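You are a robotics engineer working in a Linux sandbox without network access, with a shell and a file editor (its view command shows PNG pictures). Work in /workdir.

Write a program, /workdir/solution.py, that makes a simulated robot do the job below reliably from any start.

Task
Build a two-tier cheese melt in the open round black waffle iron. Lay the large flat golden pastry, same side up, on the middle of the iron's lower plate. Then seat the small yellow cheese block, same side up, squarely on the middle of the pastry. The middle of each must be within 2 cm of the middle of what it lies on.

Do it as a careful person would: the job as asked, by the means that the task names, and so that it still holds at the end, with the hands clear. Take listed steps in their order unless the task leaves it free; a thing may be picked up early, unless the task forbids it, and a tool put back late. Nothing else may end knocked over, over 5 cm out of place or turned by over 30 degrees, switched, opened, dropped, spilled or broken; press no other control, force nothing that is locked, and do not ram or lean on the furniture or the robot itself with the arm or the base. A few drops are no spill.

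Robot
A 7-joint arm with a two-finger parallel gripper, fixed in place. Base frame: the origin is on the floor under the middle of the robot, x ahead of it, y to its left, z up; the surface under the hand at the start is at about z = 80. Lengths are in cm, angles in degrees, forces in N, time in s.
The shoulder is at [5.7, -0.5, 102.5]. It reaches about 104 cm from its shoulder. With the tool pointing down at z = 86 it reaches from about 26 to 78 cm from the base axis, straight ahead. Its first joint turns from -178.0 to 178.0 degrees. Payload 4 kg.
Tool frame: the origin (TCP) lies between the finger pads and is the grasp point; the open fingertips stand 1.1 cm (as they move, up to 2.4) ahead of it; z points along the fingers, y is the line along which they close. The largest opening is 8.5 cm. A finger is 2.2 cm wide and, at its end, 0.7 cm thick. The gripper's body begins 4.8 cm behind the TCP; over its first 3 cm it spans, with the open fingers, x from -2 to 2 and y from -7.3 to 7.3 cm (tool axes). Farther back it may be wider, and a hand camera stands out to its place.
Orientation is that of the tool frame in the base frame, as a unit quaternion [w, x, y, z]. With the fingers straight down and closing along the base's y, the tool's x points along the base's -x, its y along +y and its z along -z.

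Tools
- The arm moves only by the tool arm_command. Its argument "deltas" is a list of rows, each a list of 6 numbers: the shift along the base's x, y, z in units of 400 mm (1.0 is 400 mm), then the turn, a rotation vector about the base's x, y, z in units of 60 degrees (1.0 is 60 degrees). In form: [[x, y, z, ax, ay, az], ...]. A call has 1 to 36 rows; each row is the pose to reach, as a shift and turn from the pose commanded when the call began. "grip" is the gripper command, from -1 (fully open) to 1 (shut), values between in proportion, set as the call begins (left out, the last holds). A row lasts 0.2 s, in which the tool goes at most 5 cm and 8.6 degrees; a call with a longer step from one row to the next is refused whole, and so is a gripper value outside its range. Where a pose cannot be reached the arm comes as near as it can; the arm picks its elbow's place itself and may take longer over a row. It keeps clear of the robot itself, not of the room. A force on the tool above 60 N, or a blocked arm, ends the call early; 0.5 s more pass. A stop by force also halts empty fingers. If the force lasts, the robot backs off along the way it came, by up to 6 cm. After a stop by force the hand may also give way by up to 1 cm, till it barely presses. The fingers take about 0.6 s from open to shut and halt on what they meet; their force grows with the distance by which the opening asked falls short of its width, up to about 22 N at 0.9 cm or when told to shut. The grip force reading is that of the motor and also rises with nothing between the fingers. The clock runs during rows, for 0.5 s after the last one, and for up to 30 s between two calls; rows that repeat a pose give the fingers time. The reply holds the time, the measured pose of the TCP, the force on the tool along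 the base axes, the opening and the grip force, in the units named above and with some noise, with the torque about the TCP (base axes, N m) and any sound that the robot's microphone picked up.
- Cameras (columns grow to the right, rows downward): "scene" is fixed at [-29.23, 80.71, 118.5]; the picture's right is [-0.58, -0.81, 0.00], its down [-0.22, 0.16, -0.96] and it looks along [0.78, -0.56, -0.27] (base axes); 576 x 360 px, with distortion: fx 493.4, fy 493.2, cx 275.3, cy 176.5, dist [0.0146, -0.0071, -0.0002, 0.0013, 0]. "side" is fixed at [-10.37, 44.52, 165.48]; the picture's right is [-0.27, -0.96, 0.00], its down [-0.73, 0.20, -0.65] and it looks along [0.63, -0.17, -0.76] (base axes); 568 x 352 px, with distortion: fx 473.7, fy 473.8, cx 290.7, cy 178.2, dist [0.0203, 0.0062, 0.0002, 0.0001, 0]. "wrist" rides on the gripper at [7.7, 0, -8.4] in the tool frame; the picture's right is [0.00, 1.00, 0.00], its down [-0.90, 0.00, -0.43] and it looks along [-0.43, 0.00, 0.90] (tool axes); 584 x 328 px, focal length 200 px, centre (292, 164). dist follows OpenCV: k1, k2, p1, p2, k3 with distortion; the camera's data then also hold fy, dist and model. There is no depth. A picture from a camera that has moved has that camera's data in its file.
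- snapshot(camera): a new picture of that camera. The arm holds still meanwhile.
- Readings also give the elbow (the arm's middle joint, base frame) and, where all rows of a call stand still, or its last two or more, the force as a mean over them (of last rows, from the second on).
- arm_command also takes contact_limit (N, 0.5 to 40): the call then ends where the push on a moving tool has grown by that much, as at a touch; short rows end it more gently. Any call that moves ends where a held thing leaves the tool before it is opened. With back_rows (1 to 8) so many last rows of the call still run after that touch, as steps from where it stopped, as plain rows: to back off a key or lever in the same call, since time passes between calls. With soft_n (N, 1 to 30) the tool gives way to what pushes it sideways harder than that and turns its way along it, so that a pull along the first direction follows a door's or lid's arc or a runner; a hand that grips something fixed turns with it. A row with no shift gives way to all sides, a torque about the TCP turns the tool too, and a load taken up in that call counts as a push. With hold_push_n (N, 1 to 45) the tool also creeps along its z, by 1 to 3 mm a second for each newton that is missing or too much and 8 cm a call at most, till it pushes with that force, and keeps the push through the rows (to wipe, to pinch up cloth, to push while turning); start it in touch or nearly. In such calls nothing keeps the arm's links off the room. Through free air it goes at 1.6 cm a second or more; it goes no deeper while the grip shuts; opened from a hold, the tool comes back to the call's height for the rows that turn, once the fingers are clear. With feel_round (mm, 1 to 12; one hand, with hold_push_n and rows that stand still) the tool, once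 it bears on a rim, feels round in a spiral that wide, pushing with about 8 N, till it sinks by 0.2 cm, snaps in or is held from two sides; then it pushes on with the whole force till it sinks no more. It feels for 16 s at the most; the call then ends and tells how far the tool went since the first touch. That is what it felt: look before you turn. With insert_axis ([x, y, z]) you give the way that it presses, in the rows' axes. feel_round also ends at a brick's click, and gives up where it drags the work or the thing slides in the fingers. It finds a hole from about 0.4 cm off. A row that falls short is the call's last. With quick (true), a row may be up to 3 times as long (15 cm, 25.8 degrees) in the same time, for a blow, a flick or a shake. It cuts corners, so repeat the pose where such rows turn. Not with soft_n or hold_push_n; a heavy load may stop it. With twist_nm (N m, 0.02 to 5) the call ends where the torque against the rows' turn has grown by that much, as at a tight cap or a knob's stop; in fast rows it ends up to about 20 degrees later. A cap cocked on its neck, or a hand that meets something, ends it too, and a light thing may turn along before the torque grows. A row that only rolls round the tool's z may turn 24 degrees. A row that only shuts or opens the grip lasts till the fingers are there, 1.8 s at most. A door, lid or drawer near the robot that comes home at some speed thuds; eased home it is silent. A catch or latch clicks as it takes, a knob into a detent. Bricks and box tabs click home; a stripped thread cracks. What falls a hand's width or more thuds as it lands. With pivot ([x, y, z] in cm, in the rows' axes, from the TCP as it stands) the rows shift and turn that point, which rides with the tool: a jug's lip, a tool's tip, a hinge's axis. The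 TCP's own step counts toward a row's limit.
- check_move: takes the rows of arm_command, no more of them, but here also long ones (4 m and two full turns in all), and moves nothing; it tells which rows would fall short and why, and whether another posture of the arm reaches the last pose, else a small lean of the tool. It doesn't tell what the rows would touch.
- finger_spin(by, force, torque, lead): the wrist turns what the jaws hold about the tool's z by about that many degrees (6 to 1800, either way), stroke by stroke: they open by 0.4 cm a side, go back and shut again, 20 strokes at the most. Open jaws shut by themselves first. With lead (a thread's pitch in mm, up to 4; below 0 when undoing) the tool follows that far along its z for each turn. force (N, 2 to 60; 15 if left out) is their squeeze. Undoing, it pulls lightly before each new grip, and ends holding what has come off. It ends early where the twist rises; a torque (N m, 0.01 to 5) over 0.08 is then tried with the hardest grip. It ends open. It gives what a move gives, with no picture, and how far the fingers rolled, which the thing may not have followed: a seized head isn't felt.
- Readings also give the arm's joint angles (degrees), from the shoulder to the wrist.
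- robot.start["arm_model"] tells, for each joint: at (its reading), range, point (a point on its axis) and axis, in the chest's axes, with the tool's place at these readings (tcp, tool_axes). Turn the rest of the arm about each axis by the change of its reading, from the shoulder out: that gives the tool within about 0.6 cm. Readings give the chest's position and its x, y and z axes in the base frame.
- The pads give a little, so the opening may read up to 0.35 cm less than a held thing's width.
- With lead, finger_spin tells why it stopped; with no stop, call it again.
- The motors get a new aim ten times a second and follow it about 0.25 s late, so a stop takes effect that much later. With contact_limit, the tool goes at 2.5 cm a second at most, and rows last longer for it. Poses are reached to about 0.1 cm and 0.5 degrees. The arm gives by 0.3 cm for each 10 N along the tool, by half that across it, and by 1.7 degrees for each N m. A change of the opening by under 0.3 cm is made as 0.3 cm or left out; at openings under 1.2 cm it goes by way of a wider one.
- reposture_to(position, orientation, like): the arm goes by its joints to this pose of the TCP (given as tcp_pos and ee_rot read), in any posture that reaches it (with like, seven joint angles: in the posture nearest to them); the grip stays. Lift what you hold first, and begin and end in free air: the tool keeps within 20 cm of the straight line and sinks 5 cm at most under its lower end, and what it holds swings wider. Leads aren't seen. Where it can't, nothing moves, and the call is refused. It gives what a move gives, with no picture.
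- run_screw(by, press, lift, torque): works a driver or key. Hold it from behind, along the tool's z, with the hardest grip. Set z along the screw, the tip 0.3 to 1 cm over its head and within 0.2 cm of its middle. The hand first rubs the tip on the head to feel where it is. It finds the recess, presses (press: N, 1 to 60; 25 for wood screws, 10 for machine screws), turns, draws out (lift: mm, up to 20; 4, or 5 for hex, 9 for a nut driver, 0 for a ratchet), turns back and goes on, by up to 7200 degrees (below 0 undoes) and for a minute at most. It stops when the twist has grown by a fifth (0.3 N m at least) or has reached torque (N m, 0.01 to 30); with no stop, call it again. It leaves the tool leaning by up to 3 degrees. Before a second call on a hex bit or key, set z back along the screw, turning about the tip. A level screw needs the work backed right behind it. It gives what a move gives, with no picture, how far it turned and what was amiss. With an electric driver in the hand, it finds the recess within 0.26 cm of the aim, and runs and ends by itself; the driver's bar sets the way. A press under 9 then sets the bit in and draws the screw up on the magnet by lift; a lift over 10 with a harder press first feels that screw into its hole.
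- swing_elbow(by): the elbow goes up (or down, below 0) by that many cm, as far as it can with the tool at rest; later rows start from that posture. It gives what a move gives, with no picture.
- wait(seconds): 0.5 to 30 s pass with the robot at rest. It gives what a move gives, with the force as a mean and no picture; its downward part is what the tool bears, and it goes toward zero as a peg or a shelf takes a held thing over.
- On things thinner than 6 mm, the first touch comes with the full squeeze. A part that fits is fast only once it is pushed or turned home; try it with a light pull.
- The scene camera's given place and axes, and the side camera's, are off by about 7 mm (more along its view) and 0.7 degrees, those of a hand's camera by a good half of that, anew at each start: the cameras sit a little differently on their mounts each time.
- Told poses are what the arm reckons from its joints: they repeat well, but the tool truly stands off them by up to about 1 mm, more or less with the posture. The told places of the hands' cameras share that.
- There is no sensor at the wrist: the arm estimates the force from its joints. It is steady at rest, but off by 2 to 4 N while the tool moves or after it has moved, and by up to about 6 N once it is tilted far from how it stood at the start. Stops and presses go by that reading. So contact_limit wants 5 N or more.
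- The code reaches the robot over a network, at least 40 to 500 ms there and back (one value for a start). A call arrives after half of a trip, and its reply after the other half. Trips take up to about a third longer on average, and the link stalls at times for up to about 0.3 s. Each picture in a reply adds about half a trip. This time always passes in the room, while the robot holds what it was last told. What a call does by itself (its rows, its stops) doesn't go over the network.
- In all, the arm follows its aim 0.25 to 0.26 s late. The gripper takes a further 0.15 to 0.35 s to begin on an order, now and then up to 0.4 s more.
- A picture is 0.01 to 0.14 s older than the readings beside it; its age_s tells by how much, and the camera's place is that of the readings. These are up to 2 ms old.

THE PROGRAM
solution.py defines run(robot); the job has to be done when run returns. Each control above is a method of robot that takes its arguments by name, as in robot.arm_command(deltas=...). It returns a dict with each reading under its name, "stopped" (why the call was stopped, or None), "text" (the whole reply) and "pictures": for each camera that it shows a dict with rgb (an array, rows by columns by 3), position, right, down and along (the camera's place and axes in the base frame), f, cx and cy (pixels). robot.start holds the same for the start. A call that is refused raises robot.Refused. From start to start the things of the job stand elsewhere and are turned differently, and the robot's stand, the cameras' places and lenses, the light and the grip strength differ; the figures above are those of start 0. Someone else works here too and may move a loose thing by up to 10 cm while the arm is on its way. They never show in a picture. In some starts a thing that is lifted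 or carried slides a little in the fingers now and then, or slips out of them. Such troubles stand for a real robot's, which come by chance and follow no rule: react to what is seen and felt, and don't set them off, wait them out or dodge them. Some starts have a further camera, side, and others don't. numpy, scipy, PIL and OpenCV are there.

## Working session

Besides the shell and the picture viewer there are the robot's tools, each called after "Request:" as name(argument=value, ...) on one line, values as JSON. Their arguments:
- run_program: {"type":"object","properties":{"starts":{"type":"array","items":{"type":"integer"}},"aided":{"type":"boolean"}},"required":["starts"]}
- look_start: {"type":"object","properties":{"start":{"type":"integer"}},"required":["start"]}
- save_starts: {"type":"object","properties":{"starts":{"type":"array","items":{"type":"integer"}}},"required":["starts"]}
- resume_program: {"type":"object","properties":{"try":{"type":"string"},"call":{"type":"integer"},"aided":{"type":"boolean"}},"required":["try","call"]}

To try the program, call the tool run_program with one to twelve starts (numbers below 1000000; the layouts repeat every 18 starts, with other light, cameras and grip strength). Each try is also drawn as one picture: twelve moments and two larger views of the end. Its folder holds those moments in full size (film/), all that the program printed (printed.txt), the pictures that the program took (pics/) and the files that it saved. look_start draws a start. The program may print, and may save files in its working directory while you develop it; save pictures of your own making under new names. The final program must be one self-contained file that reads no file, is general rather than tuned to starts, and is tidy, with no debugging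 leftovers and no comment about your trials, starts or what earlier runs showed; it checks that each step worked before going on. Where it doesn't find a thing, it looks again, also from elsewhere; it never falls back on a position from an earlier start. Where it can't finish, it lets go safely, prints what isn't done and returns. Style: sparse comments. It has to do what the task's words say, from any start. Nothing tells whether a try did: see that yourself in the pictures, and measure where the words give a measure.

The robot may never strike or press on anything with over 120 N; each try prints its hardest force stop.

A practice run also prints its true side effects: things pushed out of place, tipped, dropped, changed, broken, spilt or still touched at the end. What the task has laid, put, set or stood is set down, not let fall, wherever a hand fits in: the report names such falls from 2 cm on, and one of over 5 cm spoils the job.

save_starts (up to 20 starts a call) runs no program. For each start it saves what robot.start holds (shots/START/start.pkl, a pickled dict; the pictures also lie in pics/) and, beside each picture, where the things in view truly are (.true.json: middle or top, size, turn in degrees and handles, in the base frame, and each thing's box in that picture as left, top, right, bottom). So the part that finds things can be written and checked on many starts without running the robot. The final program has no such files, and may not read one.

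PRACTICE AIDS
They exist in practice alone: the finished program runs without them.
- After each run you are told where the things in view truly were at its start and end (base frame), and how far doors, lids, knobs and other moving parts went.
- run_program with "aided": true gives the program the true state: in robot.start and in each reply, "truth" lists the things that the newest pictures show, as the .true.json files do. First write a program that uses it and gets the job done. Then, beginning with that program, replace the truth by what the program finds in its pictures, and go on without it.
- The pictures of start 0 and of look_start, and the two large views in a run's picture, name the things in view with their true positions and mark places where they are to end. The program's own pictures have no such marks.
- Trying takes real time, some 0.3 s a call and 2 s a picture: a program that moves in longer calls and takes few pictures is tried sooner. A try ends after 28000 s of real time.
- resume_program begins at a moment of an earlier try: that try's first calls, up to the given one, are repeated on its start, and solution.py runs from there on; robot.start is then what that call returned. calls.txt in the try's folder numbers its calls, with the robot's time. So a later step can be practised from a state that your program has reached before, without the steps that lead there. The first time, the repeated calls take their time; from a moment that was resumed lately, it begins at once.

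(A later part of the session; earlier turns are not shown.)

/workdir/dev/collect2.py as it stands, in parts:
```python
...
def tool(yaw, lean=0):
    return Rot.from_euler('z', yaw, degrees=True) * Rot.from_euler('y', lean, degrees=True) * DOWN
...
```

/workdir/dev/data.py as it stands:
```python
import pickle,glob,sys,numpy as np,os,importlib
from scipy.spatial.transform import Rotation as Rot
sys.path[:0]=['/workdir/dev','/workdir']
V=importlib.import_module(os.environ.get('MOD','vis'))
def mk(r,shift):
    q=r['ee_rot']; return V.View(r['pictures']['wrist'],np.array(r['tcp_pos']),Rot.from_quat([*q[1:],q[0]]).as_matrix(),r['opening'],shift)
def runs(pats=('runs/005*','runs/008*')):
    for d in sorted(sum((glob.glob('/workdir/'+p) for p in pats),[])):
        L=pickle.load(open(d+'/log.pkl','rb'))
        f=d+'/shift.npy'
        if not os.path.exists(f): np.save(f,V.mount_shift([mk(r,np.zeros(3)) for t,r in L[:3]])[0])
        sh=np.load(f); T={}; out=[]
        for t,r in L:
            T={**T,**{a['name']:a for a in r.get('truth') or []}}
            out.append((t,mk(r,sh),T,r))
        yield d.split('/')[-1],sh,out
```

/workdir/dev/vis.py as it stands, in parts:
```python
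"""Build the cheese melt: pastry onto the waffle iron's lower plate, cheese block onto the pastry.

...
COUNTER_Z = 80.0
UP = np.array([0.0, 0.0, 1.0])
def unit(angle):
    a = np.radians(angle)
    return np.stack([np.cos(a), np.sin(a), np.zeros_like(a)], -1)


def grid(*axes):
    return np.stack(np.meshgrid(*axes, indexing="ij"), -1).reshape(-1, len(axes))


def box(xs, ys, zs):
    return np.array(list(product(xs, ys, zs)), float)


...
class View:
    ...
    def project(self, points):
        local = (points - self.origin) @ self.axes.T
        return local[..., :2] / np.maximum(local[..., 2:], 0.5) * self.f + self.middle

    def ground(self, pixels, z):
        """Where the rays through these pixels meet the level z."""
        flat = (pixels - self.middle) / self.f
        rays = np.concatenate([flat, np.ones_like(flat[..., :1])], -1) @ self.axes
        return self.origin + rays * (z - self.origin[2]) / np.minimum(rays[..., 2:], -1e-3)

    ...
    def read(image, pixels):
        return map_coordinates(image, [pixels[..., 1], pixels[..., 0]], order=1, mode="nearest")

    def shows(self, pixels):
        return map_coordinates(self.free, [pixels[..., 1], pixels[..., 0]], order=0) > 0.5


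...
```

View /workdir/dev/a.png

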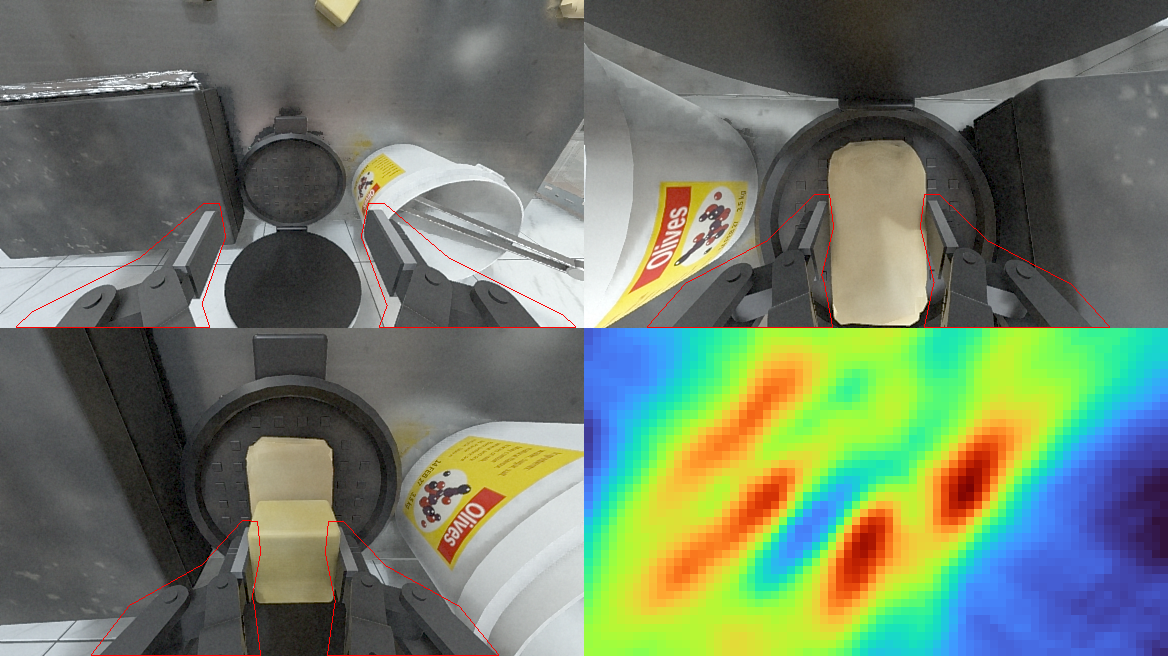

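```bash
cd /workdir; cat >> dev/vis.py <<'E'


# ---------------------------------------------------------------- waffle iron

PLATE_Z = COUNTER_Z + 4.1
RIM_CIRCLES = ((9.35, 4.9), (8.7, 5.6), (8.1, 5.0))  # radius, height over the counter
RIM_RADIUS, RIM_TOP = 9.4, COUNTER_Z + 5.8
LID_BACK, LID_HEIGHT, LID_RADIUS, LID_LEAN = 8.3, 15.0, 9.3, 6.0


@dataclass
class Iron:
    """Middle of the lower plate's top, and the direction from there to the lid."""
    centre: np.ndarray
    heading: float

    def at(self, ahead, left, z):
        place = self.centre + ahead * unit(self.heading) + left * unit(self.heading + 90)
        return np.array([place[0], place[1], z])

    def ahead(self, point):
        return (point - self.centre) @ unit(self.heading)

    def distance(self, point):
        return np.linalg.norm((point - self.centre)[..., :2], axis=-1)


def masked_mean(values, shown, least):
    return (values * shown).sum(-1) / np.maximum(shown.sum(-1), least * shown.shape[-1])


def lid_score(view, places, band):
    """How well a dark upright disc before a light wall fits each (x, y, heading)."""
    back, left = unit(places[:, 2]), unit(places[:, 2] + 90)
    rise = UP * np.cos(np.radians(LID_LEAN)) - back * np.sin(np.radians(LID_LEAN))
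    centre = np.c_[places[:, :2], np.full(len(places), COUNTER_Z + LID_HEIGHT)] + LID_BACK * back
    turn = unit(np.arange(5, 360, 10.0))
    spokes = turn[:, :1] * left[:, None] + turn[:, 1:2] * rise[:, None]
    core, inner, outer = (view.project(centre[:, None] + r * spokes)
                          for r in (LID_RADIUS / 2, LID_RADIUS - band, LID_RADIUS + band))
    inside = np.maximum(view.read(view.grey, inner), view.read(view.grey, core))
    contrast = np.tanh((view.read(view.grey, outer) - inside) / 0.8)
    return masked_mean(contrast, view.shows(outer) & view.shows(inner), 0.55)


def rim_score(view, places):
    """How well the plate's rim circles fit each (x, y)."""
    spokes, tangents = unit(np.arange(0, 360, 5.0)), unit(np.arange(90, 450, 5.0))
    score = 0
    for radius, height in RIM_CIRCLES:
        ring = np.c_[places[:, :2], np.full(len(places), COUNTER_Z + height)][:, None] + radius * spokes
        pixels = view.project(ring)
        along = view.project(ring + 0.1 * tangents) - pixels
        along /= np.linalg.norm(along, axis=-1, keepdims=True) + 1e-9
        across, lengthwise = (np.tanh(np.abs(view.read(view.grey, pixels + d) - view.read(view.grey, pixels - d)) / 0.15)
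                              for d in (along[..., ::-1] * (1, -1), along))
        score += masked_mean(across - lengthwise, view.shows(pixels), 0.5)
    return score / len(RIM_CIRCLES)


def spot_iron(view):
    """The iron's rough place, from its open lid, or None."""
    places = grid(np.arange(-15, 55, 1.5), np.arange(-45, 45, 1.5), np.arange(-45, 46, 15.0))
    places[:, :2] += view.origin[:2]
    scores = lid_score(view, places, 1.5)
    places = places[scores.argmax()] + grid(np.arange(-3, 3.1, 0.5), np.arange(-4, 4.1, 0.5), np.arange(-20, 21, 4.0))
    scores = lid_score(view, places, 0.6)
    x, y, heading = places[scores.argmax()]
    global DBG; DBG = scores.max()
    return Iron(np.array([x, y, PLATE_Z]), heading) if scores.max() > 0.55 else None


def refine_iron(view, iron, reach=3.0, turn=True):
    """The iron's exact place, from its rim, or None."""
    place = iron.centre[:2]
    for span, step in ((reach, 0.2), (0.2, 0.04)):
        places = place + grid(*[np.arange(-span, span + step / 2, step)] * 2)
        scores = rim_score(view, places)
        place = places[scores.argmax()]
    global DBG; DBG = scores.max()
    if scores.max() < 0.25:
        return None
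    heading = iron.heading
    if turn:
        places = grid(place[:1], place[1:], heading + np.arange(-25, 25.1, 0.5))
        heading = places[lid_score(view, places, 0.3).argmax(), 2]
    return Iron(np.array([*place, PLATE_Z]), heading)


# ---------------------------------------------------------------- food

def slab(size, corner, edge):
    """Vertices of a block with rounded corners and bevelled edges."""
    half = np.array(size) / 2
    arc = unit(np.linspace(0, 90, 4))[:, :2]
    layers = [np.c_[half[:2] - corner + (corner - inset) * arc, np.full(4, z)]
              for inset, z in ((edge, half[2]), (0, half[2] - edge))]
    return (np.vstack(layers)[:, None] * box(*[(-1, 1)] * 3)).reshape(-1, 3)


@dataclass(frozen=True, eq=False)
class Food:
    name: str
    size: tuple
    shape: np.ndarray
    yellow: tuple


PASTRY = Food("pastry", (11.0, 7.0, 2.2), slab((11.0, 7.0, 2.2), 1.6, 0.6), (0.12, 0.45))
CHEESE = Food("cheese block", (5.0, 4.5, 3.5), slab((5.0, 4.5, 3.5), 0.25, 0.2), (0.3, 0.72))


@dataclass
class Pose:
    """A food's middle, the direction of its long axis, and its tilt about its own x and y."""
    centre: np.ndarray
    yaw: float
    tilt: np.ndarray = (0.0, 0.0)
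    fit: float = 0.0

    @property
    def turn(self):
        return Rotation.from_euler("xyz", [*self.tilt, self.yaw], degrees=True).as_matrix()

    def place(self, points):
        return self.centre + points @ self.turn.T


def outline(view, food, pose, count=72):
    """Evenly spaced pixels on the food's silhouette, with their outward normals."""
    corners = cv2.convexHull(view.project(pose.place(food.shape)).astype(np.float32))[:, 0].astype(float)
    sides = np.roll(corners, -1, 0) - corners
    lengths = np.linalg.norm(sides, axis=1) + 1e-9
    ends = np.cumsum(lengths)
    marks = (np.arange(count) + 0.5) / count * ends[-1]
    k = np.searchsorted(ends, marks)
    along = sides[k] / lengths[k, None]
    return corners[k] + along * (marks - ends[k] + lengths[k])[:, None], along[:, ::-1] * (1, -1)


def edges_near(view, food, pose, reach):
    """The steepest fall in yellowness within reach (cm) of each visible silhouette point."""
    pixels, normals = outline(view, food, pose)
    scale = view.f / np.linalg.norm(pose.centre - view.origin)
    span = 1.5 + reach * scale
    offsets = np.arange(-span, span, 0.25)
    probes = pixels[:, None] + offsets[:, None] * normals[:, None]
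    fall = view.read(view.yellow, probes - 1.5 * normals[:, None]) - view.read(view.yellow, probes + 1.5 * normals[:, None])
    best = (fall * view.shows(probes) * (1 - 0.5 * (offsets / span) ** 2)).argmax(1)
    rows = np.arange(len(pixels))
    shown = view.shows(pixels) & view.shows(pixels + 3 * normals)
    found = shown & (fall[rows, best] > 0.035) & (best > 0) & (best < len(offsets) - 1)
    return probes[rows, best][found], normals[found], shown.sum()


def fit_food(views, food, guess, slack=(5, 5, 0.01, 45, 0.1, 0.1), reaches=(1.5, 1.0, 0.5, 0.25)):
    """Fit the food's silhouette; slack is how far x, y, z, yaw and the tilts may stray."""
    def posed(v):
        step = v[:6] * slack
        return Pose(guess.centre + step[:3], guess.yaw + step[3], guess.tilt + step[4:])

    def misses(v, edges):
        points = posed(v).place(food.shape)
        return np.concatenate([(normals @ view.project(points).T).max(1) + 0.5 + 0.5 * v[6] - (normals * pixels).sum(1)
                               for view, (pixels, normals, _) in zip(views, edges)])

    def cost(v, edges, soft):
        miss = misses(v, edges)
        return np.r_[0.5 * miss / (1 + (miss / soft) ** 2) ** 0.25, v]

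    v = np.zeros(7)
    for reach in reaches:
        edges = [edges_near(view, food, posed(v), reach) for view in views]
        v = least_squares(cost, v, args=(edges, 1 + 3 * reach), max_nfev=12).x
    pose = posed(v)
    allowed = 0.8 + 0.15 * views[-1].f / np.linalg.norm(pose.centre - views[-1].origin)
    shown = max(sum(e[2] for e in edges), 40 * len(views))
    pose.fit = (np.abs(misses(v, edges)) < allowed).sum() / shown
    return pose


def yellowness(view, food, pose):
    """Lower quartile and median of the yellowness inside the food's silhouette."""
    pixels, _ = outline(view, food, pose)
    middle = pixels.mean(0)
    inside = np.vstack([middle + k * (pixels - middle) for k in (0.3, 0.6, 0.8)])
    inside = inside[view.shows(inside)]
    return np.percentile(view.read(view.yellow, inside), (15, 50)) if len(inside) else np.zeros(2)


def spot_food(view, food, level):
    """The best fit of the food to any yellow patch; level(point) is what a thing there would lie on."""
    footprint = food.size[0] * food.size[1]
    poses = []
    for low, high in ((0.13, 9), (0.25, 9), (0.42, 9), (0.13, 0.42)):
        mask = ((view.yellow > low) & (view.yellow < high) & (view.free > 0)).astype(np.uint8)
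        mask = cv2.morphologyEx(mask, cv2.MORPH_OPEN, np.ones((5, 5), np.uint8))
        for contour in cv2.findContours(mask, cv2.RETR_EXTERNAL, cv2.CHAIN_APPROX_SIMPLE)[0]:
            pixels = contour[:, 0].astype(float)
            z = level(view.ground(pixels.mean(0), PLATE_Z)) + food.size[2] / 2
            patch = view.ground(pixels, z)[:, :2].astype(np.float32)
            middle, (a, b), angle = cv2.minAreaRect(patch)
            centre = np.array([*middle, z])
            if not 0.5 < a * b / footprint < 4 or np.hypot(*middle) > 105:
                continue
            if any(np.linalg.norm(p.centre - centre) < 0.8 and p.fit > 0.85 for p in poses):
                continue
            angle += 0 if a > b else 90
            for turn in (0, 90, 45, 135) if food is CHEESE else (0, 30, -30):
                pose = fit_food([view], food, Pose(centre, angle + turn))
                quartile, median = yellowness(view, food, pose)
                if food.yellow[0] < median < food.yellow[1] and quartile > 0.5 * median:
                    poses.append(pose)
    return max(poses, key=lambda p: p.fit, default=None)
E
cat > dev/ev_iron.py <<'E'
from data import *
import time
for name,sh,L in runs():
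    o=[]
    for t,v,T,r in L:
        P=np.array(T['waffle iron plate']['top'])
        if t=='survey':
            t0=time.time(); I=V.spot_iron(v); o.append(f"sv {V.DBG:.2f} "+(f"{(I.centre-P)[:2].round(1)} {I.heading:.0f}" if I else 'none'))
        if t in('iron','pover','pplaced','cover'):
            I=V.refine_iron(v,V.Iron(P+[1,-1,0],5),turn=t=='iron'); o.append(f"{t[:3]} {V.DBG:.2f} "+(f"{(I.centre-P)[:2].round(1)}"+(f" {I.heading:.1f}" if t=='iron' else '') if I else 'none'))
    print(name[4:],' | '.join(o))
E
cat > dev/ev_food.py <<'E'
from data import *
import time,collections
N={'cheese pastry':V.PASTRY,'yellow cheese block':V.CHEESE}
R=collections.defaultdict(list)
for name,sh,L in runs():
    for t,v,T,r in L:
        P=np.array(T['waffle iron plate']['top'])
        for n,f in N.items():
            k=f.name[0]
            if t not in('survey',k+'look',k+'near',k+'in',k+'placed'): continue
            tr=T[n]; c=np.array(tr['centre']); t0=time.time()
            p=V.spot_food(v,f,lambda q:c[2]-f.size[2]/2 if np.hypot(*(q-P)[:2])<9 else 80)
            if p is None: print(name,t,k,'NONE'); continue
            e=v.tool.T@(p.centre-c); dy=(p.yaw-tr['yaw']+90)%180-90
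            if np.linalg.norm(e)>1 or abs(dy)>8: print(name,t,k,e.round(1),round(dy),round(p.fit,2))
            if np.linalg.norm(e)<1: R[k,t].append([*e[:2],(dy+45)%90-45,p.fit,*V.yellowness(v,f,p),time.time()-t0])
np.set_printoptions(suppress=True,precision=2,linewidth=200)
for k,a in R.items():
    a=np.array(a); print(k,len(a),'mean',a.mean(0),'sd',a.std(0)[:3],'min',a.min(0)[3:6],'max',a.max(0)[5:])
E
cd dev; (python3 ev_iron.py > i.txt 2>&1 &) ; python3 ev_food.py; cat i.txt
```

```text
005_start12 survey c [ 0.1  0.3 -0.1] -85 1.0
005_start4 cplaced c [-0.3 -0.3 -0. ] 81 0.93
008_start12 survey c [ 0.1  0.3 -0.1] -85 1.0
008_start16 survey c [-0.2  0.  -0.1] -87 0.97
008_start16 clook c [-0.1  0.  -0.1] 88 0.92
008_start16 cnear c [-0.1  0.  -0. ] -90 1.0
008_start16 cplaced c [-0.2 -0.2 -0. ] 88 0.96
008_start17 clook c [-0.2  0.1 -0. ] -90 1.0
008_start17 cplaced c [-0.3  0.1  0. ] 82 0.88
008_start2 clook c [-0.3 -0.1 -0. ] -90 1.0
008_start2 clook c [-0.3 -0.  -0.1] 90 1.0
008_start2 cplaced c [-0.2 -0.  -0. ] 90 1.0
008_start2 cnear c [-0.1 -0.  -0. ] 88 0.92
008_start2 clook c [-0.4 -0.1 -0.1] 90 1.0
008_start2 cplaced c [-0.4  0.1 -0. ] -8 0.93
008_start5 survey c [ 0.1  0.1 -0.1] -87 1.0
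008_start5 clook c [-0.5  0.2 -0. ] -87 1.0
008_start5 cnear c [-0.3  0.1 -0. ] 88 0.88
008_start5 cplaced c [-0.3 -0.3 -0. ] 82 0.88
008_start7 cnear c [-0.2  0.1 -0. ] -90 0.99
008_start7 cplaced c [-1.  -0.1 -0. ] -87 0.94
008_start9 clook c [-0.4 -0.1 -0. ] 86 0.92
('p', 'survey') 12 mean [ 0.13 -0.06 -1.07  1.    0.24  0.25  0.22] sd [0.19 0.4  1.43] min [0.96 0.2  0.22] max [0.27 0.45]
('c', 'survey') 12 mean [-0.03 -0.03  1.59  0.99  0.35  0.4   0.81] sd [0.14 0.25 3.24] min [0.9  0.32 0.35] max [0.43 1.12]
('p', 'plook') 13 mean [-0.05 -0.06  0.9   0.99  0.23  0.25  0.26] sd [0.1  0.09 0.41] min [0.94 0.21 0.23] max [0.26 0.5 ]
('p', 'pnear') 13 mean [-0.03 -0.05  0.36  0.95  0.22  0.25  0.19] sd [0.08 0.07 0.45] min [0.88 0.14 0.24] max [0.26 0.43]
('p', 'pin') 13 mean [-0.04 -0.04  0.33  0.85  0.23  0.25  0.17] sd [0.1  0.07 0.69] min [0.53 0.21 0.24] max [0.26 0.35]
('p', 'pplaced') 11 mean [-0.04  0.    0.39  0.97  0.25  0.27  0.3 ] sd [0.09 0.08 0.92] min [0.92 0.22 0.24] max [0.29 0.44]
('c', 'clook') 14 mean [-0.15 -0.02 -0.34  0.98  0.33  0.39  0.3 ] sd [0.2  0.11 2.04] min [0.92 0.27 0.31] max [0.43 0.55]
('c', 'cnear') 14 mean [-0.09 -0.02 -1.27  0.97  0.33  0.38  0.26] sd [0.11 0.08 1.95] min [0.88 0.26 0.31] max [0.42 0.78]
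('c', 'cin') 14 mean [-0.03 -0.02 -0.06  0.99  0.33  0.37  0.18] sd [0.08 0.07 0.61] min [0.94 0.27 0.31] max [0.41 0.51]
('c', 'cplaced') 13 mean [-0.24 -0.03 -3.15  0.94  0.38  0.43  0.75] sd [0.1  0.15 3.81] min [0.81 0.35 0.4 ] max [0.45 1.05]
start0 sv 0.83 [0.2 0.3] 0 | iro 0.55 [0.  0.2] 0.5 | pov 0.63 [ 0.  -0.1] | ppl 0.65 [ 0.  -0.1] | cov 0.56 [-0.  0.]
start10 sv 0.68 [ 0.1 -0.8] 4 | iro 0.54 [ 0.  -0.2] 0.0
start12 sv 0.83 [-0.4  0.3] 0 | iro 0.51 [0.  0.2] -0.5
start4 sv 0.79 [-0.5 -0.5] 4 | iro 0.49 [-0.  -0.1] 0.0 | ppl 0.32 [0. 0.] | pov 0.46 [ 0.  -0.1] | ppl 0.55 [-0.  -0.1] | cov 0.49 [ 0.  -0.1]
start12 sv 0.83 [-0.4  0.3] 0 | iro 0.51 [0.  0.2] -0.5 | pov 0.51 [ 0.1 -0.1] | ppl 0.55 [ 0.1 -0.1] | cov 0.45 [0.  0.1]
start13 sv 0.84 [0.3 0.4] 0 | iro 0.50 [-0.  -0.1] 1.0 | pov 0.49 [-0.2  0. ] | ppl 0.55 [-0.1 -0.1] | cov 0.44 [-0.1 -0.1]
start16 sv 0.91 [ 0.1 -0. ] 0 | iro 0.54 [-0.   0.1] 0.0 | pov 0.55 [-0.1  0. ] | ppl 0.60 [-0.1  0.1] | cov 0.47 [-0.1  0. ]
start17 sv 0.91 [ 0.5 -0.5] 0 | iro 0.50 [ 0.1 -0.1] 0.0 | pov 0.49 [-0.4  0. ] | ppl 0.53 [-0.3 -0. ] | cov 0.40 [-0.   0.1]
start2 sv 0.87 [0.5 0.2] 0 | iro 0.58 [0.2 0.2] 0.0 | pov 0.52 [0.  0.1] | ppl 0.68 [0.1 0.2] | cov 0.55 [0.1 0.1]
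start5 sv 0.88 [ 0.4 -0. ] 0 | iro 0.57 [0.1 0. ] 0.0 | pov 0.54 [-0. -0.] | ppl 0.64 [0.1 0. ] | cov 0.51 [ 0.1 -0.1]
start7 sv 0.61 [0.3 0.2] 0 | iro 0.56 [0.1 0. ] 0.0 | pov 0.54 [0. 0.] | ppl 0.61 [0.1 0. ] | cov 0.52 [0. 0.]
start9 sv 0.79 [ 0.  -0.8] 4 | iro 0.54 [-0.  -0.1] 0.5 | pov 0.56 [-0.1  0.1] | ppl 0.58 [-0.1  0. ] | cov 0.47 [ 0.  -0.1]
```

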